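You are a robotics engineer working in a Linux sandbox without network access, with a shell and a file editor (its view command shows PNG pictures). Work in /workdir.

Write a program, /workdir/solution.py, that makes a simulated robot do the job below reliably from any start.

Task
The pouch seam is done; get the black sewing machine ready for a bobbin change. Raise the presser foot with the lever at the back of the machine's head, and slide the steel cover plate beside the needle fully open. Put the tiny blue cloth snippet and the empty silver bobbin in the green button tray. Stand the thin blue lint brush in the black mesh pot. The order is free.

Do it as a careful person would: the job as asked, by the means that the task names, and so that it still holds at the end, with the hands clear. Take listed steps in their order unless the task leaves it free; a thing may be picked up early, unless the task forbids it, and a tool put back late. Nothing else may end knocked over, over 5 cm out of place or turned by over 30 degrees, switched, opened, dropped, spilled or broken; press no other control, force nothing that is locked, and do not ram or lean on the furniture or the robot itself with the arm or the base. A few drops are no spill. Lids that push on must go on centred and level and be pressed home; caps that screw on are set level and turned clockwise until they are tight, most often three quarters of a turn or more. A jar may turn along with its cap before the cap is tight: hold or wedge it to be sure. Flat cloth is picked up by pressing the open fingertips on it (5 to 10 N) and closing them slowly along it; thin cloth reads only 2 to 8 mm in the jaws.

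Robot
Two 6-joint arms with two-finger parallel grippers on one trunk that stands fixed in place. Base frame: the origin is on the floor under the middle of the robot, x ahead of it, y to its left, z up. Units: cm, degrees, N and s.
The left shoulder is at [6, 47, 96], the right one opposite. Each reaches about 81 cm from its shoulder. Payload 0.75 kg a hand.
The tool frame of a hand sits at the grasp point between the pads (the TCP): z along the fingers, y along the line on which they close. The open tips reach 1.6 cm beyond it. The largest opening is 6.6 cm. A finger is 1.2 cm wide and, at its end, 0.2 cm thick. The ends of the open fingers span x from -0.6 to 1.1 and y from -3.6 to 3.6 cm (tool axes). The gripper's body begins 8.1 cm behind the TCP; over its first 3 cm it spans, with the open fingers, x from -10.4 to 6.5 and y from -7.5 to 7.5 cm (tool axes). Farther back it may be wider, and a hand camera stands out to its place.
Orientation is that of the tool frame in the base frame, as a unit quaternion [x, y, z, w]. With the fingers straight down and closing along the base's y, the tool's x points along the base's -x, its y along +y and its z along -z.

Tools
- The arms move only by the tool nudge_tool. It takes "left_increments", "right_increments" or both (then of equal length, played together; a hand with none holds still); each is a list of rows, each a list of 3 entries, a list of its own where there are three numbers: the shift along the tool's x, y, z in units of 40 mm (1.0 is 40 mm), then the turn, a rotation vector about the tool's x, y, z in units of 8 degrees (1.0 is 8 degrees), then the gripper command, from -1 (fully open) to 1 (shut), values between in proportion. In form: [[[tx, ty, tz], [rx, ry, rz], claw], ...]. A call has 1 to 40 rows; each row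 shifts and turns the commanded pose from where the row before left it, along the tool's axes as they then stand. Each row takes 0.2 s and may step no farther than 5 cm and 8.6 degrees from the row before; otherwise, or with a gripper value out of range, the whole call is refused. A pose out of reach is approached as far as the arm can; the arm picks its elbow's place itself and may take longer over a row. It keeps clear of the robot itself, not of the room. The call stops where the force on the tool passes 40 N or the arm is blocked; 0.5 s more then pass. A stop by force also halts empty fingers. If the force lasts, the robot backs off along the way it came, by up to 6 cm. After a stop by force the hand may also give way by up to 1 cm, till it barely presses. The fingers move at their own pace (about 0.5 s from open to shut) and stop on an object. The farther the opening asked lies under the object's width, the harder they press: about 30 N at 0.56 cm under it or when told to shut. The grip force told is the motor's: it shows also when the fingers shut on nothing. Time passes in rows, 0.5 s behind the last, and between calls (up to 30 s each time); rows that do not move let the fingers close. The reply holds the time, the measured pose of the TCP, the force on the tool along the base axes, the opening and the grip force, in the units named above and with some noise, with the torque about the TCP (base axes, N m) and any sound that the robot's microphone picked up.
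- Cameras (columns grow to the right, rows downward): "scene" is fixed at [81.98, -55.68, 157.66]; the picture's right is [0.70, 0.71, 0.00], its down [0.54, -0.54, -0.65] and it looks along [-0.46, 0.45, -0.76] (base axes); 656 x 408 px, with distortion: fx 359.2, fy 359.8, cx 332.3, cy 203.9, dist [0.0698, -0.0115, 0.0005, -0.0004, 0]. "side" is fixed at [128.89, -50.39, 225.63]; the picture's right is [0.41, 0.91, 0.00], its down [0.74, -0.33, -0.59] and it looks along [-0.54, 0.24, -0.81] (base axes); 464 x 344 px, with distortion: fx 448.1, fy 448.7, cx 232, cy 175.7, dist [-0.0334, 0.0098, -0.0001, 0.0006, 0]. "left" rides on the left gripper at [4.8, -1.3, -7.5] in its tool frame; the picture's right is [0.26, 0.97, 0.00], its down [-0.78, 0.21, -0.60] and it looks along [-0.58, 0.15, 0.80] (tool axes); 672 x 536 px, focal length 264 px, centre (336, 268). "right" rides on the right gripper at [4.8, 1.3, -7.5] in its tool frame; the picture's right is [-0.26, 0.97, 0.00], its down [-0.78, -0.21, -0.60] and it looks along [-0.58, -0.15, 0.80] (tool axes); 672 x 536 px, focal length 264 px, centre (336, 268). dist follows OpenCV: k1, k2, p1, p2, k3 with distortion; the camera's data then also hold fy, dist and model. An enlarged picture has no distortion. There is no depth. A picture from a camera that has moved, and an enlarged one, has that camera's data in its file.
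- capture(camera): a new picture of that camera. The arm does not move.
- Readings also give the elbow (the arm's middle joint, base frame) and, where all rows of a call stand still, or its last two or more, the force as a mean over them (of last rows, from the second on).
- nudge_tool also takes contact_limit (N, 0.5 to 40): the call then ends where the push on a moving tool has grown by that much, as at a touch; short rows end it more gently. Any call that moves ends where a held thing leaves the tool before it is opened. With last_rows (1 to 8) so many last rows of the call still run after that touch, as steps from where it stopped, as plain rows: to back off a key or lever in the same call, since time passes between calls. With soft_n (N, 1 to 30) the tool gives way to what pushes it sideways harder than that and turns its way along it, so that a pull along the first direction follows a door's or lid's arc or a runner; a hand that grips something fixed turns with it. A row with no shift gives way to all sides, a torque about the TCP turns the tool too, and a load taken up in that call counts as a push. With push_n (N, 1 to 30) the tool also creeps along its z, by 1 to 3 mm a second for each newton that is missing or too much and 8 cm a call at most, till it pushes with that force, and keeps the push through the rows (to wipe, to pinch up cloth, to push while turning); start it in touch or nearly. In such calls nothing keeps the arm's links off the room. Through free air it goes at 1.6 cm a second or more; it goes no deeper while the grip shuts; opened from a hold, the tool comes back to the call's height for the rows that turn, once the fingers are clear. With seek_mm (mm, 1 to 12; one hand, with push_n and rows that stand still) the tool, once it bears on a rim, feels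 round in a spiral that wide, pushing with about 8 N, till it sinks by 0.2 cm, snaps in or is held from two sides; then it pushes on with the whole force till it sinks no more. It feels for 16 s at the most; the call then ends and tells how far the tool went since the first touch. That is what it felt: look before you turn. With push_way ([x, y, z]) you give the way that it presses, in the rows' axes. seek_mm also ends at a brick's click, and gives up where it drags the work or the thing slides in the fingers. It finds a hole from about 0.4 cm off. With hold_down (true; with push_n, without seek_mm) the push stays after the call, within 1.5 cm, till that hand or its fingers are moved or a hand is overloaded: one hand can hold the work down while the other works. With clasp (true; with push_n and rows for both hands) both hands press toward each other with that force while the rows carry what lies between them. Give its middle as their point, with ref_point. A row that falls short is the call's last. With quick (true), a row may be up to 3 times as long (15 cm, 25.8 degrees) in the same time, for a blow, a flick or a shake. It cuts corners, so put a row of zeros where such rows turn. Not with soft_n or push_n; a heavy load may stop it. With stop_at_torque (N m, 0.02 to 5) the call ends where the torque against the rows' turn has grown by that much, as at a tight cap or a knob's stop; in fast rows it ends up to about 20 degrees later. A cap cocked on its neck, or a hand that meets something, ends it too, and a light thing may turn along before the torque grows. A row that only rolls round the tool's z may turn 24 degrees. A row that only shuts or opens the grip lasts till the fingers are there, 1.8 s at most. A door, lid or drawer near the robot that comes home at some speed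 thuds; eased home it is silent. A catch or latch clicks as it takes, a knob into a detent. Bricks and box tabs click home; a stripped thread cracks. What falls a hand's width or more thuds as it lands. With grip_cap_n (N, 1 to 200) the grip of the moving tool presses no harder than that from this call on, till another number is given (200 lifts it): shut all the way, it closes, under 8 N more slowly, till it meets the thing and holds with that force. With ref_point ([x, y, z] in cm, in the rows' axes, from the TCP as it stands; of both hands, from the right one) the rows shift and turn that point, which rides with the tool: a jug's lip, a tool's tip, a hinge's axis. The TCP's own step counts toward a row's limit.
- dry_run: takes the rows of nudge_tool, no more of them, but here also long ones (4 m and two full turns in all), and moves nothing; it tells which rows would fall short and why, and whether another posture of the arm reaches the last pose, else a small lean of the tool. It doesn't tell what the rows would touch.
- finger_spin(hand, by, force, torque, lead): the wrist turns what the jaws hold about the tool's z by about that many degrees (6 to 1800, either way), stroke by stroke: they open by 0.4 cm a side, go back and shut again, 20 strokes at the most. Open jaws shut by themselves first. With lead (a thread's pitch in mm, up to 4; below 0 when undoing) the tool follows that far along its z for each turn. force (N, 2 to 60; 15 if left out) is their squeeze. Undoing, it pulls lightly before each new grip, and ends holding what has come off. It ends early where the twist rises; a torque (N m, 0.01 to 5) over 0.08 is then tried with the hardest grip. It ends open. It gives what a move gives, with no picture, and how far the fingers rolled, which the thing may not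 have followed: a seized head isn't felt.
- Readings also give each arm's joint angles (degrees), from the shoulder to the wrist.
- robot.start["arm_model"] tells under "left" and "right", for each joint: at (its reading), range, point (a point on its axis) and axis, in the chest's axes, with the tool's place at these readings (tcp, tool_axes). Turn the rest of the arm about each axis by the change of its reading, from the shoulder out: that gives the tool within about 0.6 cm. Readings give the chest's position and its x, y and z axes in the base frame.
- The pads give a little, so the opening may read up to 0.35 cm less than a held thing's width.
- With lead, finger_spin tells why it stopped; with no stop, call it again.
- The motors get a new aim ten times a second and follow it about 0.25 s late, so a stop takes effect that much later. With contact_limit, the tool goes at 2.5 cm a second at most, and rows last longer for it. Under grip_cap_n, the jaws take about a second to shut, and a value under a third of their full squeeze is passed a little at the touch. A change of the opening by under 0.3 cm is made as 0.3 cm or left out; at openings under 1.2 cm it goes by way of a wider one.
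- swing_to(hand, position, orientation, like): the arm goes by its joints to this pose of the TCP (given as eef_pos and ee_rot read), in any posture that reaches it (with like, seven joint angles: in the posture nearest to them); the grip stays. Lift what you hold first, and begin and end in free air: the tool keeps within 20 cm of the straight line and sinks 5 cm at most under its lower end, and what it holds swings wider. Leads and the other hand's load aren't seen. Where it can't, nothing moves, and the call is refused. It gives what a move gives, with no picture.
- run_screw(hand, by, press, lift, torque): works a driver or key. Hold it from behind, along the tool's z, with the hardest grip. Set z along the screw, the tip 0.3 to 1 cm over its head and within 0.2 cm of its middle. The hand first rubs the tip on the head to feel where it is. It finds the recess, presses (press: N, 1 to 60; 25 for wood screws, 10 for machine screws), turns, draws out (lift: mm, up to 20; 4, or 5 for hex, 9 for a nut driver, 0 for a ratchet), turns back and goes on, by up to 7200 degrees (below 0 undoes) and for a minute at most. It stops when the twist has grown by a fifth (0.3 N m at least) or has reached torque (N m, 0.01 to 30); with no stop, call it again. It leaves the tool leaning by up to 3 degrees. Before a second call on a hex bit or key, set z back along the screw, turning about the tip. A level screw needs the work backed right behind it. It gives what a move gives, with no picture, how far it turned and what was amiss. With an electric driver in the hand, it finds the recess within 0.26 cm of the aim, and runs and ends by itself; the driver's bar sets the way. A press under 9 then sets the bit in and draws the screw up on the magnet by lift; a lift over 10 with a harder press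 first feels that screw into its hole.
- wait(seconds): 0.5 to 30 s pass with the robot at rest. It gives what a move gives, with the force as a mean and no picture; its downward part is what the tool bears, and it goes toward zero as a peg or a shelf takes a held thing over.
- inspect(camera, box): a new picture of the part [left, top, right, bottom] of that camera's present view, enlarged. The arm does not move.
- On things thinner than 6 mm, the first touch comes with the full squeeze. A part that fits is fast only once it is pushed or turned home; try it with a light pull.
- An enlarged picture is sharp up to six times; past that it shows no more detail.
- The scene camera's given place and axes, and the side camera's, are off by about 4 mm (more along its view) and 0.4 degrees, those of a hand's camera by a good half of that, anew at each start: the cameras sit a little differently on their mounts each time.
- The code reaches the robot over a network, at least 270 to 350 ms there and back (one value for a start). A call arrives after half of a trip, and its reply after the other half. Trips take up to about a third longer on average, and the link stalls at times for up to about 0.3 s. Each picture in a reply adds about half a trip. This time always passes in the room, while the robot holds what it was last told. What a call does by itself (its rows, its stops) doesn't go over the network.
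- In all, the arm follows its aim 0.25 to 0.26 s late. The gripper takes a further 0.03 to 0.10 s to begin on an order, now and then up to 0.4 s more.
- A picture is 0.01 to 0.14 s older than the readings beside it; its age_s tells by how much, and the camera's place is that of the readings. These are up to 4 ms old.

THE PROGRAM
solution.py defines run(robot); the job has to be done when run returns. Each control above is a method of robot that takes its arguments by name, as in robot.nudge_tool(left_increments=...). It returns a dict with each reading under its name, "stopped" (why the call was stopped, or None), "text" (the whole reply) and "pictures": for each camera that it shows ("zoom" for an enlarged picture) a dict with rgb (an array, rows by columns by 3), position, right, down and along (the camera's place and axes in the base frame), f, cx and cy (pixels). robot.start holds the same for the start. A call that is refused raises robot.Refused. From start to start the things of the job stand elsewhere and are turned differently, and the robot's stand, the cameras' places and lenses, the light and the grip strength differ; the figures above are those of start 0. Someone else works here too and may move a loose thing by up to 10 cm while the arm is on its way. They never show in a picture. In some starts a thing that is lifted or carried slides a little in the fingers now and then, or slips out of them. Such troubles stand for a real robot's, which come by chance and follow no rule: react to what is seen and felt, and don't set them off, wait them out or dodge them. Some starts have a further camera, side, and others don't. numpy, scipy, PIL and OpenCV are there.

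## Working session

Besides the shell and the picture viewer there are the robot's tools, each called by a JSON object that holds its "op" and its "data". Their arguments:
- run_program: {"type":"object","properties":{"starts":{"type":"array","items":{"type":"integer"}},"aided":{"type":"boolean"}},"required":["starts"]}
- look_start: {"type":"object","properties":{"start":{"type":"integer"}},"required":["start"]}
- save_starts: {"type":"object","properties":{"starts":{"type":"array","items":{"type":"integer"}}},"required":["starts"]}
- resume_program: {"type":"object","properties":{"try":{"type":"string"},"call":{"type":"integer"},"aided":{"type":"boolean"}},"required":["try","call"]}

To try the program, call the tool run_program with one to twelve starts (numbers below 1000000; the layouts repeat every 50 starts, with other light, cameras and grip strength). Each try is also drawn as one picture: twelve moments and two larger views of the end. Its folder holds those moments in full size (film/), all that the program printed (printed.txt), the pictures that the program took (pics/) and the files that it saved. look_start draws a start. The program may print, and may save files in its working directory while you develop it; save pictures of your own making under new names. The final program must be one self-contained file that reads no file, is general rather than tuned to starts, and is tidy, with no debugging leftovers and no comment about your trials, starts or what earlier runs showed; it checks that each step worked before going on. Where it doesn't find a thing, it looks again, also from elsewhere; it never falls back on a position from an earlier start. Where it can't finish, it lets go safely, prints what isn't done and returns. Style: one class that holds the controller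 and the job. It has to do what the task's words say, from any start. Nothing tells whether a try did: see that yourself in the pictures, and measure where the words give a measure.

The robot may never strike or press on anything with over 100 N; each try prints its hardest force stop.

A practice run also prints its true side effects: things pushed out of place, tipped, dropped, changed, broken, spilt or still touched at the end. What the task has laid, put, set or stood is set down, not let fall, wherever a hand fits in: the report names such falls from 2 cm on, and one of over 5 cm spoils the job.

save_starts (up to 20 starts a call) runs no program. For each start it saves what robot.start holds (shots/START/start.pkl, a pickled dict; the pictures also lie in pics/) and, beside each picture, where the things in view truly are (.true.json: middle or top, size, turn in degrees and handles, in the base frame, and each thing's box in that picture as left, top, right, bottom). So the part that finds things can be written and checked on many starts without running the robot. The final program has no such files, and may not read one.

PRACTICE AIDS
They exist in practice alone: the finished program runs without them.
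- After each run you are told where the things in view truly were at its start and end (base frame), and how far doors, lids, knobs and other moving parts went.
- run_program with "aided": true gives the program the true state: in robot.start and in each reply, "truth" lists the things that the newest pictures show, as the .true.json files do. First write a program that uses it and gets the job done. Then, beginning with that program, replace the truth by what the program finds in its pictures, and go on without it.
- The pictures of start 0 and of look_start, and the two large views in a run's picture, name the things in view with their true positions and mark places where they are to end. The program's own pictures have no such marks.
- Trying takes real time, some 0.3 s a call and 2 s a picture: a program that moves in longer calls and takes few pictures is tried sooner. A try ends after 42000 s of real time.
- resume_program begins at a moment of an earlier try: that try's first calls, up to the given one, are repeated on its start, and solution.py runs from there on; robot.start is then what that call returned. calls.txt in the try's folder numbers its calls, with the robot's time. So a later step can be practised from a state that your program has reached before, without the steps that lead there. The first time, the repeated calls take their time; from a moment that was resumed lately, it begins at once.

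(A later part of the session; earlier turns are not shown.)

```bash
cd /workdir; ls; cat build.sh; wc -l src/*.py; cat src/0_head.py src/a_core.py
```

```text
__pycache__
build.sh
camerr.py
dev.py
devjob.py
job.py
mont.py
pics
rect.py
reg.py
runs
shots
show.py
solution.py
src
start0
summ.py
t1.py
t2.py
t3.py
t4.py
td.py
tf.py
tp.py
v
cd /workdir; cat src/*.py > job.py
   81 src/0_head.py
  190 src/a_core.py
  236 src/b_view.py
  200 src/c_find.py
  122 src/d_plan.py
   92 src/e_look.py
  212 src/f_job.py
 1133 total
"""Gets the sewing machine ready for a bobbin change and tidies the table leaf beside it."""

import math
from types import SimpleNamespace

import cv2
import numpy as np
from scipy.optimize import least_squares
from scipy.spatial.transform import Rotation

# Lengths are in cm, angles in degrees.
TOP = 75.8
WORK_AREA = np.array([[22.0, -48.0], [76.0, 46.0]])
FULL_OPENING = 6.6

# The things of the job.
TRAY_SIDE, TRAY_HEIGHT = 10.0, 2.6
POT_RADIUS, POT_HEIGHT = 4.0, 9.8
BOBBIN_RADIUS, BOBBIN_HEIGHT = 1.0, 1.2
BRUSH_LENGTH, HANDLE_LENGTH, BRUSH_HEIGHT = 15.0, 11.3, 0.8

# The machine, from the middle of its shut cover plate: x across the bed, y toward the hand wheel.
BED_TOP = 76.0
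BED_OUTLINE = [(-7.5 - 3.2j, -3.3 - 3.2j), (3.3 - 3.2j, 7.7 - 3.2j), (-8.8 - 2j, -8.8 + 12j), (9.05 - 2j, 9.05 + 20j)]
PLATE_OUTLINE = [(-3 - 3.15j, 3 - 3.15j), (-3.1 - 3j, -3.1 + 3j), (3.1 - 3j, 3.1 + 3j), (-3 + 3.2j, 3 + 3.2j)]
LEVER_PIVOT, LEVER_PADDLE, LEVER_SWING = np.array([-3.5, 4.7, 87.2]), np.array([-5.7, 4.7, 82.6]), 80.0
PLATE_TRAVEL = 5.2
BUTTON_TOP = TOP + 0.8
RELEASE = {"bobbin": 0.4, "snippet": 0.8}
HELD_WIDTH = {"bobbin": (0.9, 2.5), "snippet": (0.03, 1.0), "brush": (0.55, 1.9)}

# Upright shapes to keep clear of: middle, half sides, rounding, top, and whether hollow.
SHAPES = {
    "machine": [((0, 5.5), (3.6, 4.2), 0, 96.5, False), ((-6, 4.7), (3, 0.6), 0, 89.3, False),
                ((0, 24), (5, 16), 0, 100, False)],
    "tray": [((0, 0), (4.1, 4.1), 1.0, TOP + TRAY_HEIGHT, True)],
    "pot": [((0, 0), (0, 0), POT_RADIUS, TOP + POT_HEIGHT, True)],
    "brush": [((0, 0), (BRUSH_LENGTH / 2, 0.7), 0, TOP + BRUSH_HEIGHT, False)],
    "standing brush": [((0, 0), (0, 0), 6.5, TOP + BRUSH_LENGTH, False)],
    "snippet": [((0, 0), (1.2, 0), 0.4, TOP + 0.4, False)],
    "bobbin": [((0, 0), (0, 0), BOBBIN_RADIUS, TOP + BOBBIN_HEIGHT, False)],
    "wound bobbin": [((0, 0), (0, 0), BOBBIN_RADIUS, TOP + BOBBIN_HEIGHT, False)],
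}

# Farther than this from shoulder to wrist, an arm is too stretched to move and feel well.
LONGEST_SPAN = 58.0

# Stances of the hands, high over the table: place, heading and lean.
WAYPOINT = {"left": ([24, 22, 110], -50), "right": ([32, -28, 106], 30)}
PARKED = {"left": ([12, 72, 112], 76), "right": ([24, -50, 110], -10)}
OUTLOOKS = {
    "left": [([32, 8, 106], -50), ([32, 8, 106], 30), ([38, 0, 100], -50, 25), ([30, -2, 98], 0, 40),
             ([36, -2, 97], -10, 10), ([26, 6, 100], 10, 40), ([28, 18, 106], -70, -5)],
    "right": [([32, -24, 104], 20), ([38, -18, 96], -30), ([38, -18, 96], 115), ([50, -14, 96], 35, 30),
              ([44, -28, 96], 90, 35), ([42, -22, 96], -60, 30), ([36, -10, 104], 55, -10)],
}
SWEEP = [([x, y, 96], heading, 20) for x, y, heading in (
    (34, -32, 0), (46, -36, 10), (50, -22, 30), (34, -16, 20), (34, -6, 60), (48, -8, 45), (44, -20, -50), (44, -28, 100))]

# Points of the hand in its tool frame: the middle of the fingers' ends, and of their pads.
TIP, PAD = np.array([0.25, 0.0, 1.6]), np.array([0.25, 0.0, 0.8])

# How far each joint stays behind its command, for its friction.
FRICTION_LAG = np.array([0.13, 1.05, 0.55, 0.1, 0.35, 0.15])

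# Expected size of an arm's errors: six joint offsets, three sags, then turn and shift of the
# hand camera on its mount, and of the map against the base.
ERROR_SPREAD = np.array([2, 2, 2, 4, 4, 4] + [0.6] * 3 + [0.25] * 6 + [0.35] * 3 + [0.7] * 3)


class BobbinChange:
    def __init__(self, robot):
        self.robot = robot
        self.reading = robot.start
        self.arms = {hand: self.make_arm(hand) for hand in ("left", "right")}
        self.left, self.right = self.arms["left"], self.arms["right"]
        self.grid = self.make_grid(WORK_AREA[0] - 4, WORK_AREA[1] + 4, 0.1)
        self.map_detail = self.map_valid = None
        self.things = {}
        self.filled = []

    # ------------------------------------------------------------ geometry

    @staticmethod
    def pose(place, axes=None):
        matrix = np.eye(4)
        matrix[:3, 3] = place
        if axes is not None:
            matrix[:3, :3] = axes
        return matrix

    @staticmethod
    def turn(axis, degrees):
        i, j = {"x": (1, 2), "y": (2, 0), "z": (0, 1)}[axis]
        c, s = math.cos(math.radians(degrees)), math.sin(math.radians(degrees))
        matrix = np.eye(3)
        matrix[i, i], matrix[i, j], matrix[j, i], matrix[j, j] = c, -s, s, c
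        return matrix

    @staticmethod
    def carry(pose, points):
        return np.asarray(points, float) @ pose[:3, :3].T + pose[:3, 3]

    @staticmethod
    def heading(vector):
        return math.degrees(math.atan2(vector[1], vector[0]))

    def shifted(self, pose, shift):
        return self.pose(pose[:3, 3] + shift, pose[:3, :3])

    def pointing(self, heading, lean=0.0, roll=0.0):
        """Tool axes: fingers leaning from straight down toward a heading, rolled about their own line."""
        return self.turn("z", heading) @ self.turn("y", 180 - lean) @ self.turn("z", roll)

    # ---------------------------------------------------------- kinematics

    def make_arm(self, hand):
        start = self.robot.start
        model = start["arm_model"][hand]
        point = np.array(model["point"])
        upper = point[3] - point[1]
        tool = self.pose(np.add(start["chest position"], model["tcp"]), np.array(model["tool_axes"]).T)
        return SimpleNamespace(
            name=hand, side=np.sign(model["axis"][0][2]),
            shoulder=point[1] + start["chest position"],
            upper=np.linalg.norm(upper), fore=np.linalg.norm(point[5] - point[3]),
            palm=np.linalg.norm(model["tcp"] - point[5]),
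            crank=math.degrees(math.atan2(math.hypot(*upper[:2]), upper[2])) - model["at"][1],
            limits=np.delete(model["range"], 2, axis=0),
            mount=np.linalg.inv(tool) @ self.stated_pose(start["pictures"][hand]),
            errors=np.zeros(len(ERROR_SPREAD)), fixes=[], lag=FRICTION_LAG.copy(), lead=np.zeros(6),
            opening=min(start[hand + "_gripper_width"], FULL_OPENING))

    def links(self, arm, joints):
        """Elbow, wrist and tool pose at these joint angles."""
        waist, shoulder, elbow, twist, pitch, roll = joints
        base = self.turn("z", arm.side * waist)
        bend = arm.shoulder + arm.upper * (base @ self.turn("y", shoulder + arm.crank))[:, 2]
        fore = base @ self.turn("y", shoulder + elbow)
        wrist = bend + arm.fore * fore[:, 2]
        axes = fore @ self.turn("z", arm.side * twist) @ self.turn("y", pitch) @ self.turn("z", arm.side * roll)
        return bend, wrist, self.pose(wrist + arm.palm * axes[:, 2], axes)

    def joints(self, arm, pose):
        """Joint angles for a tool pose, elbow up and wrist bent forward."""
        way = pose[:3, 3] - arm.palm * pose[:3, 2] - arm.shoulder
        span = min(np.linalg.norm(way), arm.upper + arm.fore - 1e-6)
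        inner = [math.degrees(math.acos(min(1.0, (a * a + span * span - b * b) / (2 * a * span))))
                 for a, b in ((arm.upper, arm.fore), (arm.fore, arm.upper))]
        slope = math.degrees(math.atan2(math.hypot(*way[:2]), way[2]))
        waist, shoulder = self.heading(way), slope - inner[0] - arm.crank
        rest = (self.turn("z", waist) @ self.turn("y", slope + inner[1])).T @ pose[:3, :3]
        return np.array([arm.side * waist, shoulder, slope + inner[1] - shoulder,
                         arm.side * self.heading(rest[:2, 2]),
                         math.degrees(math.acos(np.clip(rest[2, 2], -1, 1))),
                         arm.side * self.heading([-rest[2, 0], rest[2, 1]])])

    def joint_errors(self, arm, joints, errors):
        """Offsets of the joints, and their sag under the arm's weight."""
        _, shoulder, elbow, twist, pitch, _ = np.radians(joints)
        wrist = np.sin(shoulder + elbow) * np.cos(pitch) + np.cos(shoulder + elbow) * np.sin(pitch) * np.cos(twist)
        fore = np.sin(shoulder + elbow) + wrist / 3
        upper = np.sin(shoulder + math.radians(arm.crank)) + fore
        return errors[:6] + [0, errors[6] * upper / 2, errors[7] * fore, 0, errors[8] * wrist, 0]

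    def small_pose(self, six):
        return self.pose(six[3:], Rotation.from_rotvec(six[:3], degrees=True).as_matrix())

    def map_offset(self, errors):
        middle = self.pose([*WORK_AREA.mean(axis=0), TOP])
        return middle @ self.small_pose(errors[15:21]) @ np.linalg.inv(middle)

    def true_pose(self, arm, read, errors=None):
        """Where the tool lies on the map when the motors read this pose."""
        errors = arm.errors if errors is None else errors
        joints = self.joints(arm, read)
        return self.map_offset(errors) @ self.links(arm, joints + self.joint_errors(arm, joints, errors))[2]

    def motor_joints(self, arm, pose):
        """Motor angles that bring the tool to this pose on the map."""
        joints = self.joints(arm, np.linalg.inv(self.map_offset(arm.errors)) @ pose)
        return joints - self.joint_errors(arm, joints, arm.errors)

    def read_pose(self, arm):
        return self.pose(self.reading[arm.name + "_eef_pos"],
                         Rotation.from_quat(self.reading[arm.name + "_ee_rot"]).as_matrix())

    def where(self, arm):
        return self.true_pose(arm, self.read_pose(arm))

    def width(self, arm):
        return self.reading[arm.name + "_gripper_width"]

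    # -------------------------------------------------------------- motion

    def rows(self, arm, path):
        """Rows that lead the commanded pose through a list of poses, from the first on."""
        rows, claw = [], self.claw(arm.opening)
        for here, goal in zip(path, path[1:]):
            shift = goal[:3, 3] - here[:3, 3]
            spin = Rotation.from_matrix(here[:3, :3].T @ goal[:3, :3]).as_rotvec(degrees=True)
            count = max(1, math.ceil(np.linalg.norm(shift) / 4.8), math.ceil(np.linalg.norm(spin) / 8.3))
            for i in range(count):
                axes = here[:3, :3] @ Rotation.from_rotvec(spin * i / count, degrees=True).as_matrix()
                rows.append([(axes.T @ shift / count / 4).tolist(), (spin / count / 8).tolist(), claw])
        return rows

    @staticmethod
    def claw(opening):
        return float(np.clip(1 - 2 * opening / FULL_OPENING, -1, 1))

    def send(self, arm, rows, **options):
        """Plays rows; False if the robot stopped them."""
        for first in range(0, len(rows), 40):
            self.reading = self.robot.nudge_tool(**{arm.name + "_increments": rows[first:first + 40]}, **options)
            if self.reading["stopped"]:
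                arm.lead[:] = 0
                return False
        return True

    def follow(self, arm, postures, **options):
        """Moves through motor postures, each joint's command running ahead by the lag of its friction."""
        postures = [self.joints(arm, self.read_pose(arm)), *postures]
        leads = [arm.lead]
        for before, after in zip(postures, postures[1:]):
            leads.append(np.clip(leads[-1] + (after - before) / 0.06, -1, 1))
        path = [self.links(arm, posture + lead * arm.lag)[2] for posture, lead in zip(postures, leads)]
        arm.lead = leads[-1]
        if not self.send(arm, self.rows(arm, path), **options):
            return False
        if not options:
            short = postures[-1] - self.joints(arm, self.read_pose(arm))
            learned = arm.lag + 0.08 * (leads[-1] - leads[0]) * np.clip(short + 0.15 * arm.lag * -leads[-1], -1, 1)
            arm.lag = np.clip(learned, 0.3 * FRICTION_LAG, 1.6 * FRICTION_LAG)
        return True

    def glide(self, arm, *poses, step=1.5, **options):
        """Moves in straight lines through poses on the map, this far in each row."""
        postures, here = [], self.where(arm)
        for goal in poses:
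            shift = goal[:3, 3] - here[:3, 3]
            spin = Rotation.from_matrix(here[:3, :3].T @ goal[:3, :3]).as_rotvec(degrees=True)
            count = max(1, math.ceil(np.linalg.norm(shift) / step), math.ceil(np.linalg.norm(spin) / 7))
            postures += [self.motor_joints(arm, self.shifted(here, share * shift) @ self.small_pose(np.r_[share * spin, 0, 0, 0]))
                         for share in np.arange(1, count + 1) / count]
            here = goal
        return self.follow(arm, postures, **options)

    def settle(self, arm, pose, within=0.12, step=1.0, tries=5):
        """Moves to a pose, and corrects what friction and sag leave."""
        for _ in range(tries):
            if np.linalg.norm(self.where(arm)[:3, 3] - pose[:3, 3]) < within:
                break
            self.glide(arm, pose, step=step)
        return np.linalg.norm(self.where(arm)[:3, 3] - pose[:3, 3]) < within + 0.4

    def swing(self, arm, *poses):
        """Moves through poses on the map, evenly in the joints."""
        here, postures = self.joints(arm, self.read_pose(arm)), []
        for goal in (self.motor_joints(arm, pose) for pose in poses):
            way = np.linalg.norm(self.links(arm, goal)[2][:3, 3] - self.links(arm, here)[2][:3, 3])
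            count = max(1, math.ceil(np.abs(goal - here).max() / 6), math.ceil(way / 3))
            postures += list(np.linspace(here, goal, count + 1)[1:])
            here = goal
        return self.follow(arm, postures)

    def jaws(self, arm, *openings, **options):
        """Takes the fingers through these openings, a row for each, and gives the width that they end at."""
        arm.opening = openings[-1]
        self.send(arm, [[[0, 0, 0], [0, 0, 0], self.claw(opening)] for opening in openings], **options)
        return self.width(arm)
```

```bash
cd /workdir; cat src/b_view.py
```

```text
    # ------------------------------------------------------------ pictures

    def stated_pose(self, picture):
        left, _, right = np.linalg.svd(np.array([picture["right"], picture["down"], picture["along"]]).T)
        return self.pose(picture["position"], left @ right)

    def camera_pose(self, arm, read, errors=None):
        errors = arm.errors if errors is None else errors
        return self.true_pose(arm, read, errors) @ arm.mount @ self.small_pose(errors[9:15])

    def make_view(self, camera, picture):
        """A picture with its lens and its pose on the map."""
        lens = np.array([[picture["f"], 0, picture["cx"] - 0.5],
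                         [0, picture.get("fy", picture["f"]), picture["cy"] - 0.5], [0, 0, 1]])
        view = SimpleNamespace(camera=camera, rgb=np.ascontiguousarray(picture["rgb"], np.uint8), lens=lens,
                               pose=self.stated_pose(picture), read=None)
        if camera in self.arms:
            arm = self.arms[camera]
            view.read = view.pose @ np.linalg.inv(arm.mount)
            view.pose = self.camera_pose(arm, view.read)
        return view

    def shoot(self, camera, box=None):
        if box is None:
            return self.make_view(camera, self.robot.capture(camera=camera)["pictures"][camera])
        reply = self.robot.inspect(camera=camera, box=[int(round(edge)) for edge in box])
        return self.make_view(camera, reply["pictures"]["zoom"])

    def plain_view(self, camera):
        """The whole field of a camera as it stands now, without a new picture."""
        view = self.make_view(camera, self.robot.start["pictures"][camera])
        if camera in self.arms:
            view.pose = self.camera_pose(self.arms[camera], self.read_pose(self.arms[camera]))
        return view

    def project(self, view, points):
        local = self.carry(np.linalg.inv(view.pose), points) @ view.lens.T
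        return local[..., :2] / np.maximum(local[..., 2:], 1e-3)

    def ground(self, view, pixels, height, pose=None):
        """Where the rays through these pixels meet a level plane."""
        pose = view.pose if pose is None else pose
        rays = np.c_[pixels, np.ones(len(pixels))] @ (pose[:3, :3] @ np.linalg.inv(view.lens)).T
        return pose[:2, 3] + rays[:, :2] * (height - pose[2, 3]) / np.minimum(rays[:, 2:], -1e-3)

    @staticmethod
    def make_grid(low, high, cell):
        """A level raster: its rows run along x, its columns along y."""
        low = np.array(low, float)
        rows, columns = np.ceil((np.array(high) - low) / cell).astype(int) + 1
        return SimpleNamespace(low=low, cell=cell, shape=(rows, columns),
                               x=low[0] + cell * np.arange(rows)[:, None],
                               y=low[1] + cell * np.arange(columns)[None, :])

    def flatten(self, view, image, grid, height):
        """An image of a view as seen straight from above, true for things at this height."""
        cells = np.array([[0, grid.cell, grid.low[0]], [grid.cell, 0, grid.low[1]], [0, 0, height], [0, 0, 1]])
        warp = view.lens @ (np.linalg.inv(view.pose) @ cells)[:3]
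        flat = cv2.warpPerspective(image, warp, grid.shape[::-1], flags=cv2.INTER_LINEAR | cv2.WARP_INVERSE_MAP)
        depth = warp[2, 0] * np.arange(grid.shape[1]) + warp[2, 1] * np.arange(grid.shape[0])[:, None] + warp[2, 2]
        flat[depth < 1] = 0
        return flat

    def covered(self, view, grid, height):
        inside = np.zeros(view.rgb.shape[:2], np.float32)
        inside[2:-2, 2:-2] = 1
        return self.flatten(view, inside, grid, height) > 0.99

    def mosaic(self, camera, zoom=3.5):
        """One sharp view of the work area, joined from enlargements of a fixed camera."""
        plain = self.plain_view(camera)
        size = np.array(plain.rgb.shape[1::-1])
        area = self.make_grid(*WORK_AREA, 2.0)
        spots = np.stack(np.broadcast_arrays(area.x, area.y, TOP), axis=-1).reshape(-1, 3)
        pixels = self.project(plain, spots)
        pixels = pixels[((pixels > 0) & (pixels < size)).all(axis=1)]
        low, high = np.maximum(pixels.min(axis=0) - 8, 0), np.minimum(pixels.max(axis=0) + 8, size)
        tile = size / zoom
        counts = np.ceil((high - low) / (tile - 10)).astype(int)
        lens = np.array([[zoom, 0, -zoom * low[0]], [0, zoom, -zoom * low[1]], [0, 0, 1]]) @ plain.lens
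        canvas = np.zeros((*np.ceil(zoom * (high - low)[::-1]).astype(int), 3), np.uint8)
        for index in np.ndindex(*counts):
            corner = np.minimum(low + (tile - 10) * index, size - tile)
            if not ((pixels > corner + 5) & (pixels < corner + tile - 5)).all(axis=1).any():
                continue
            part = self.shoot(camera, [*corner, *(corner + tile)])
            warp = lens @ np.linalg.inv(part.lens)
            inside = cv2.warpPerspective(np.full(part.rgb.shape[:2], 255, np.uint8), warp, canvas.shape[1::-1]) == 255
            canvas[inside] = cv2.warpPerspective(part.rgb, warp, canvas.shape[1::-1])[inside]
        return SimpleNamespace(camera=camera, rgb=canvas, lens=lens, pose=plain.pose, read=None)

    # ------------------------------------------------- locating the hands

    @staticmethod
    def logs(rgb, blur=1.0):
        return np.log(cv2.GaussianBlur(rgb.astype(np.float32), (0, 0), blur) + 4).transpose(2, 0, 1)

    def woodiness(self, rgb):
        red, green, blue = self.logs(rgb)
        return (red - blue > 0.25) & (red - green > 0.1) & (red > 3.7)

    def goldness(self, rgb):
        red, green, blue = self.logs(rgb)
        return (green - blue > 0.4) & (red - green < 0.2) & (red - green > -0.1) & (green > 4.3)

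    def grain(self, view, grid):
        """The fine pattern of the table's wood and the machine's bed, and where it is valid."""
        rgb = self.flatten(view, cv2.GaussianBlur(view.rgb, (0, 0), 0.6), grid, TOP)
        valid = cv2.erode(self.woodiness(rgb).astype(np.uint8), np.ones((5, 5)))
        valid |= cv2.dilate(self.goldness(rgb).astype(np.uint8), np.ones((7, 7)))
        valid = (valid > 0) & self.covered(view, grid, TOP)
        if view.read is not None:
            x, y, z = view.pose[:3, 3]
            valid &= np.hypot(grid.x - x, grid.y - y) < 2.0 * (z - TOP) + 4
        weight = valid.astype(np.float32)

        def mean(image, spread):
            return cv2.GaussianBlur(image * weight, (0, 0), spread) / (cv2.GaussianBlur(weight, (0, 0), spread) + 1e-4)

        light = np.log(rgb.mean(axis=2, dtype=np.float32) + 5)
        detail = (mean(light, 1) - mean(light, 6)) * weight
        return detail / np.sqrt(mean(detail * detail, 6) + 0.008 ** 2), valid

    def match_patches(self, view, half, reach, most):
        """Correlation of patches of a hand's view with the map: their pixels, places and surfaces."""
        size = np.array(view.rgb.shape[1::-1])
        rim = self.ground(view, size * np.array([[0, 0], [1, 0], [1, 1], [0, 1]]), TOP)
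        span = 2.0 * (view.pose[2, 3] - TOP) + 4
        limits = np.array([np.maximum(rim.min(axis=0), view.pose[:2, 3] - span),
                           np.minimum(rim.max(axis=0), view.pose[:2, 3] + span)])
        first, last = np.clip(np.rint((limits - self.grid.low) / self.grid.cell), 0, self.grid.shape).astype(int)
        if (last - first).min() < 4 * half:
            return None
        grid = self.make_grid(*(self.grid.low + np.array([first, last - 2]) * self.grid.cell), self.grid.cell)
        detail, valid = self.grain(view, grid)
        window = (2 * half + 1,) * 2
        known = self.map_valid[first[0]:, first[1]:][:grid.shape[0], :grid.shape[1]]
        full = np.minimum(cv2.blur(valid.astype(np.float32), window), cv2.blur(known.astype(np.float32), window))
        full = full[half:-half, half:-half] > 0.45
        stride = max(half // 2, int(math.sqrt(full.sum() / most)))
        cells = np.argwhere(full[::stride, ::stride]) * stride
        if len(cells) < 12:
            return None
        padded, wide = np.pad(self.map_detail, reach), 2 * (half + reach) + 1
        surfaces = [cv2.matchTemplate(padded[first[0] + r:, first[1] + c:][:wide, :wide],
                                      detail[r:r + window[0], c:c + window[0]], cv2.TM_CCORR_NORMED)
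                    for r, c in cells]
        places = grid.low + (cells + half) * grid.cell
        return self.project(view, np.c_[places, np.full(len(places), TOP)]), places, np.nan_to_num(surfaces)

    def align_roughly(self, view, centre, spread):
        """Searches widely for the camera pose at which most patches fit the map."""
        reach = 60
        found = self.match_patches(view, 18, reach, 150)
        if found is None:
            return
        pixels, places, surfaces = found
        surfaces = np.array([cv2.dilate(np.maximum(surface, 0), np.ones((5, 5))) ** 2 for surface in surfaces])
        rays = np.c_[pixels, np.ones(len(pixels))] @ (view.pose[:3, :3] @ np.linalg.inv(view.lens)).T
        random, best = np.random.default_rng(0), np.zeros((1, 6))
        for count, scale in ((20000, 1), (4000, 0.3), (3000, 0.2), (3000, 0.12), (2000, 0.07)):
            tries = best[random.integers(len(best), size=count)] + random.normal(size=(count, 6)) * spread * scale
            turns = Rotation.from_rotvec(tries[:, :3], degrees=True).as_matrix()
            eyes = centre + turns @ (view.pose[:3, 3] - centre) + tries[:, 3:]
            ways = turns @ rays.T
            hits = eyes[:, :2, None] + ways[:, :2] * (TOP - eyes[:, 2, None, None]) / np.minimum(ways[:, 2:], -1e-3)
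            cells = np.clip(np.rint((hits - places.T) / self.grid.cell) + reach, 0, 2 * reach).astype(int)
            votes = surfaces[np.arange(len(places)), cells[:, 0], cells[:, 1]].mean(axis=1)
            best = tries[np.argsort(-votes)[:100]]
        view.pose = self.pose(centre) @ self.small_pose(best[0]) @ self.pose(-centre) @ view.pose

    def align_finely(self, view, centre, reach):
        """Fits the camera pose to the patches' peaks; gives its covariance and the share that agree."""
        found = self.match_patches(view, 16, reach, 300)
        if found is None:
            return None, 0.0
        pairs = []
        for pixel, place, surface in zip(*found):
            i, j = np.unravel_index(surface.argmax(), surface.shape)
            if surface[i, j] < 0.4 or min(i, j) == 0 or max(i, j) == 2 * reach:
                continue
            s = surface[i - 1:i + 2, j - 1:j + 2].astype(float)
            cross = (s[0, 2] + s[2, 0] - s[2, 2] - s[0, 0]) / 4
            curve = np.array([[2 * s[1, 1] - s[2, 1] - s[0, 1], cross], [cross, 2 * s[1, 1] - s[1, 2] - s[1, 0]]])
            sharp, ways = np.linalg.eigh(curve)
            if sharp[0] > 1e-6:
                rest = np.clip(np.linalg.solve(curve, [s[2, 1] - s[0, 1], s[1, 2] - s[1, 0]]) / 2, -1, 1)
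                pairs.append((pixel, place + (rest + [i - reach, j - reach]) * self.grid.cell,
                              (ways * np.sqrt(sharp / (1.05 - s[1, 1]))).T))
        if len(pairs) < 12:
            return None, 0.0
        pixels, places, weights = map(np.array, zip(*pairs))

        def moved(six):
            return self.pose(centre) @ self.small_pose(six) @ self.pose(-centre) @ view.pose

        def misfit(six):
            miss = (self.ground(view, pixels, TOP, moved(six)) - places) / self.grid.cell
            return np.r_[2 * np.einsum("nij,nj->ni", weights, miss).ravel(), six / [10, 10, 10, 3, 3, 3]]

        fit = least_squares(misfit, np.zeros(6), loss="cauchy")
        view.pose = moved(fit.x)
        agree = np.linalg.norm(fit.fun[:-6].reshape(-1, 2), axis=1) < 1.5
        return np.linalg.pinv(fit.jac.T @ fit.jac), agree.sum() / len(found[0])

    def locate(self, view):
        """Finds a hand's view on the map and refits that arm's errors; False if it doesn't match."""
        arm = self.arms[view.camera]
        guess, centre = self.camera_pose(arm, view.read), self.true_pose(arm, view.read)[:3, 3]
        spread = np.array([3.0, 3.0, 3.0, 0.6, 0.6, 0.6]) / (1 + len(arm.fixes) / 2)
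        for twist in (0, 6, -6) if len(arm.fixes) < 2 else (0,):
            view.pose = self.pose(centre) @ self.small_pose(np.array([0, 0, twist, 0, 0, 0])) @ self.pose(-centre) @ guess
            for _ in range(2 if not arm.fixes else 1 if len(arm.fixes) < 5 else 0):
                self.align_roughly(view, centre, spread)
            for reach in (10, 5, 4):
                covariance, share = self.align_finely(view, centre, reach)
            if share > 0.35:
                noise = 9 * covariance + np.diag([0.12, 0.12, 0.12, 0.06, 0.06, 0.06]) ** 2
                arm.fixes.append((view.read, view.pose, centre, np.linalg.inv(np.linalg.cholesky(noise))))
                self.fit_errors(arm)
                break
        view.pose = self.camera_pose(arm, view.read)
        return share > 0.35

    def fit_errors(self, arm):
        def misfit(errors):
            parts = [errors / ERROR_SPREAD]
            for read, seen, centre, weight in arm.fixes:
                miss = seen @ np.linalg.inv(self.camera_pose(arm, read, errors))
                spin = Rotation.from_matrix(miss[:3, :3]).as_rotvec(degrees=True)
                parts.append(weight @ np.r_[spin, self.carry(miss, centre) - centre])
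            return np.concatenate(parts)

        arm.errors = least_squares(misfit, arm.errors, loss="soft_l1", f_scale=1.5, x_scale=ERROR_SPREAD,
                                   ftol=1e-4, max_nfev=25).x
```

```bash
cd /workdir; cat src/c_find.py
```

```text
    # ------------------------------------------------------ finding things

    def edges(self, view, grid, height):
        """Directions of the edges at this height, as doubled angles; a clear edge has length one."""
        flat = cv2.GaussianBlur(np.log(self.flatten(view, view.rgb, grid, height) + np.float32(10)), (0, 0), 0.8)
        field = ((cv2.Sobel(flat, -1, 0, 1) + 1j * cv2.Sobel(flat, -1, 1, 0)) ** 2).sum(axis=2)
        return field / (np.abs(field) + 0.6) * cv2.erode(self.covered(view, grid, height).astype(np.uint8), np.ones((7, 7)))

    @staticmethod
    def outline_fit(field, grid, *lines):
        """For every cell, how well edges follow these lines (complex points) drawn round it."""
        half = int(max(np.abs(line).max() for line in lines) / grid.cell) + 2
        kernel = np.zeros((2 * half + 1,) * 2, np.complex64)
        for line in lines:
            cells = np.rint(line / grid.cell) + half * (1 + 1j)
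            np.add.at(kernel, (cells.real.astype(int), cells.imag.astype(int)), -np.exp(2j * np.angle(np.gradient(line))))
        kernel /= sum(map(len, lines))
        return sum(cv2.filter2D(part(field).astype(np.float32), -1, part(kernel), borderType=cv2.BORDER_CONSTANT)
                   for part in (np.real, np.imag))

    @staticmethod
    def circle(radius):
        return radius * np.exp(2j * np.pi * np.arange(360) / 360)

    @staticmethod
    def peaks(score, grid, least, apart):
        """Places where a score stands out, the best first."""
        tops = np.argwhere((score > least) & (score >= cv2.dilate(score, np.ones((int(apart / grid.cell) | 1,) * 2))))
        return [(grid.low + cell * grid.cell, score[tuple(cell)])
                for cell in sorted(tops, key=lambda cell: -score[tuple(cell)])]

    def colours(self, view, points):
        """Logarithms of the colours at which a view shows these points."""
        pixels = self.project(view, points).reshape(1, -1, 2).astype(np.float32)
        return np.log(cv2.remap(view.rgb, pixels, None, cv2.INTER_LINEAR)[0] + 4.0)

    def ring(self, view, place, radius, height):
        line = self.circle(radius)[::5]
        return self.colours(view, np.c_[place[0] + line.real, place[1] + line.imag, np.full(len(line), height)])

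    @staticmethod
    def patches(mask, grid):
        """Place, direction and size of each patch of a mask."""
        found = []
        for contour in cv2.findContours(mask.astype(np.uint8), cv2.RETR_EXTERNAL, cv2.CHAIN_APPROX_NONE)[0]:
            middle, sides, angle = cv2.minAreaRect(contour[:, 0, ::-1].copy())
            found.append(SimpleNamespace(
                place=grid.low + np.array(middle) * grid.cell, yaw=angle + 90 * (sides[1] > sides[0]),
                length=(max(sides) + 1) * grid.cell, breadth=(min(sides) + 1) * grid.cell,
                area=(cv2.contourArea(contour) + len(contour) / 2) * grid.cell ** 2))
        return sorted(found, key=lambda patch: -patch.area)

    def footprint(self, view, grid, mask, height):
        """A mask of a view as seen from above, for things at this height over the table."""
        flat = self.flatten(view, mask.astype(np.float32), grid, TOP + height) > 0.5
        return cv2.morphologyEx(flat.astype(np.uint8), cv2.MORPH_CLOSE, np.ones((3, 3)))

    def inside(self, place, name, half_sides):
        """Whether a place lies within a rectangle round a known thing."""
        if name not in self.things:
            return False
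        thing = self.things[name]
        return bool((np.abs((place - thing.place) @ self.turn("z", thing.yaw)[:2, :2]) < half_sides).all())

    def frame(self, thing, height=0.0):
        return self.pose([*thing.place, height], self.turn("z", thing.yaw))

    def turned_fit(self, field, grid, outline, yaws):
        """The place and turn at which an outline of straight pieces fits the edges best."""
        lines = [np.linspace(start, end, int(abs(end - start) * 10)) for start, end in outline]
        best = SimpleNamespace(score=0.0)
        for yaw in yaws:
            score = self.outline_fit(field, grid, *(line * np.exp(1j * math.radians(yaw)) for line in lines))
            if score.max() > best.score:
                cell = np.array(np.unravel_index(score.argmax(), score.shape))
                best = SimpleNamespace(place=grid.low + cell * grid.cell, yaw=yaw, score=score.max())
        return best

    def see_machine(self, views):
        """The middle of the shut cover plate, from the outline of the machine's bed."""
        grid = self.make_grid(*WORK_AREA, 0.1)
        field = sum(self.edges(view, grid, BED_TOP) for view in views)
        field /= np.maximum(sum(self.covered(view, grid, BED_TOP) for view in views), 1)
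        machine = self.turned_fit(field, grid, BED_OUTLINE + PLATE_OUTLINE, range(-10, 11))
        return machine if machine.score > 0.28 else None

    def see_tray(self, view, grid):
        red, green, blue = self.logs(view.rgb)
        teal = (green - red > 0.25) & (blue - red > 0.1) & (green - blue > -0.15) & (green > 3.0)
        sides = [((half - 4j) * 1j ** k, (half + 4j) * 1j ** k) for half in (TRAY_SIDE / 2, TRAY_SIDE / 2 - 0.25)
                 for k in range(4)]
        for patch in self.patches(self.footprint(view, grid, teal, TRAY_HEIGHT / 2), grid)[:2]:
            if patch.area > 12 and patch.breadth > 3:
                near = self.make_grid(patch.place - 10, patch.place + 10, 0.1)
                field = sum(self.edges(view, near, TOP + height) / 2
                            * cv2.dilate(self.footprint(view, near, teal, height), np.ones((5, 5)))
                            for height in (0.5, TRAY_HEIGHT))
                tray = self.turned_fit(field, near, sides, range(0, 90, 3))
                if tray.score > 0.1:
                    return tray
        return None

    def see_pot(self, view, grid):
        rim = self.outline_fit(self.edges(view, grid, TOP + POT_HEIGHT), grid,
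                               self.circle(POT_RADIUS), self.circle(POT_RADIUS - 0.3))
        foot = self.outline_fit(self.edges(view, grid, TOP + 0.3), grid, self.circle(POT_RADIUS))
        for place, score in self.peaks((rim + foot) / 2, grid, 0.33, 4):
            return SimpleNamespace(place=place, yaw=0.0, score=score)
        return None

    def blueness(self, rgb):
        red, green, blue = self.logs(rgb, 0.7)
        return (blue - red > 0.45) & (blue - green > 0.25) & (blue > 3.4)

    def see_brush(self, view, grid):
        """The brush by its blue handle; its yaw points to the bristles."""
        blue = self.footprint(view, grid, self.blueness(view.rgb), BRUSH_HEIGHT / 2)
        thick = cv2.morphologyEx(blue, cv2.MORPH_OPEN, cv2.getStructuringElement(cv2.MORPH_ELLIPSE, (9, 9)))
        for handle in self.patches(thick, grid):
            if abs(handle.length - HANDLE_LENGTH) > 0.9 or handle.breadth > 2.2:
                continue
            ends = []
            for yaw in (handle.yaw, handle.yaw + 180):
                way = self.turn("z", yaw)[:2, 0]
                ferrule, bristles = (
                    self.ring(view, handle.place + (HANDLE_LENGTH / 2 + beyond) * way, 0.3, TOP + 0.7).mean(axis=0)
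                    for beyond in (0.8, 2.6))
                likeness = min(ferrule.mean() - bristles.mean(), 1) - np.ptp(ferrule) - np.ptp(bristles)
                ends.append(SimpleNamespace(place=handle.place + (BRUSH_LENGTH - HANDLE_LENGTH) / 2 * way, yaw=yaw,
                                            score=likeness))
            if abs(ends[0].score - ends[1].score) > 0.4:
                return max(ends, key=lambda end: end.score)
        return None

    def on_wood(self, view, place, radius):
        red, green, blue = self.ring(view, place, radius, TOP).T
        return ((red - blue > 0.08) & (red > green)).mean() > 0.45

    def see_snippet(self, view, grid):
        blue = self.footprint(view, grid, self.blueness(view.rgb), 0.2)
        if "brush" in self.things:
            half = np.array([[1, 1], [1, -1], [-1, -1], [-1, 1]]) * [BRUSH_LENGTH / 2 + 0.4, 0.95]
            corners = self.carry(self.frame(self.things["brush"]), np.c_[half, np.zeros(4)])[:, :2]
            cv2.fillConvexPoly(blue, np.rint((corners - grid.low) / grid.cell)[:, ::-1].astype(np.int32), 0)
        for patch in self.patches(blue, grid):
            if (patch.length < 4.2 and patch.breadth > 0.45 and 0.4 < patch.area < 3.6
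                    and not self.inside(patch.place, "tray", TRAY_SIDE / 2) and self.on_wood(view, patch.place, 2.2)):
                return patch
        return None

    def flanges(self, view, grid, height, least):
        """Places of discs with a hole in the middle, as big as a bobbin's."""
        field = self.edges(view, grid, height)
        score = np.minimum(self.outline_fit(field, grid, self.circle(BOBBIN_RADIUS)),
                           self.outline_fit(field, grid, self.circle(0.28)))
        return self.peaks(score, grid, least, 3.4)

    def see_bobbins(self, view, grid):
        """Bobbins on the table, each with the share of its side that shows thread; None if seen from straight above."""
        found = []
        for place, score in self.flanges(view, grid, TOP + BOBBIN_HEIGHT, 0.58):
            if self.inside(place, "tray", TRAY_SIDE / 2) or self.inside(place - [0, 15], "machine", [13, 19]):
                continue
            way = view.pose[:3, 3] - [*place, TOP]
            red, green, blue = self.colours(view, [
                [*(place + 0.8 * self.turn("z", self.heading(way) + aside)[:2, 0]), TOP + height]
                for aside in range(-50, 51, 10) for height in (0.2, 0.35, 0.5, 0.65)]).T
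            thread = ((red - green > 0.25) & (blue - green > 0.05)).mean()
            slanted = np.hypot(*way[:2]) > 0.4 * way[2]
            found.append(SimpleNamespace(place=place, yaw=0.0, score=score,
                                         thread=thread if slanted or thread > 0.2 else None))
        return found

    def note(self, view):
        """Takes in the loose things that a view shows, and gives their names."""
        front = self.things["machine"].place[1] + 9
        grid, seen = self.make_grid(WORK_AREA[0], [WORK_AREA[1, 0], front], 0.1), set()

        def record(name, thing):
            if thing is not None:
                seen.add(name)
                thing.view, known = view, self.things.get(name)
                if known is None or view.read is not None or np.linalg.norm(thing.place - known.place) > 1.2:
                    self.things[name] = thing

        for name, see in (("tray", self.see_tray), ("pot", self.see_pot), ("brush", self.see_brush),
                          ("snippet", self.see_snippet)):
            record(name, see(view, grid))
        bobbins = self.see_bobbins(view, grid)
        for bobbin in bobbins:
            if (bobbin.thread or 0) > 0.2:
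                record("wound bobbin", bobbin)
                if self.inside(bobbin.place, "bobbin", 1.3):
                    del self.things["bobbin"]
        empty = [bobbin for bobbin in bobbins
                 if (bobbin.thread or 0) <= 0.2 and not self.inside(bobbin.place, "wound bobbin", 1.3)]
        record("bobbin", min(empty, default=None, key=lambda bobbin: (
            not self.inside(bobbin.place, "bobbin", 1.3), bobbin.thread is None)))
        return seen
```

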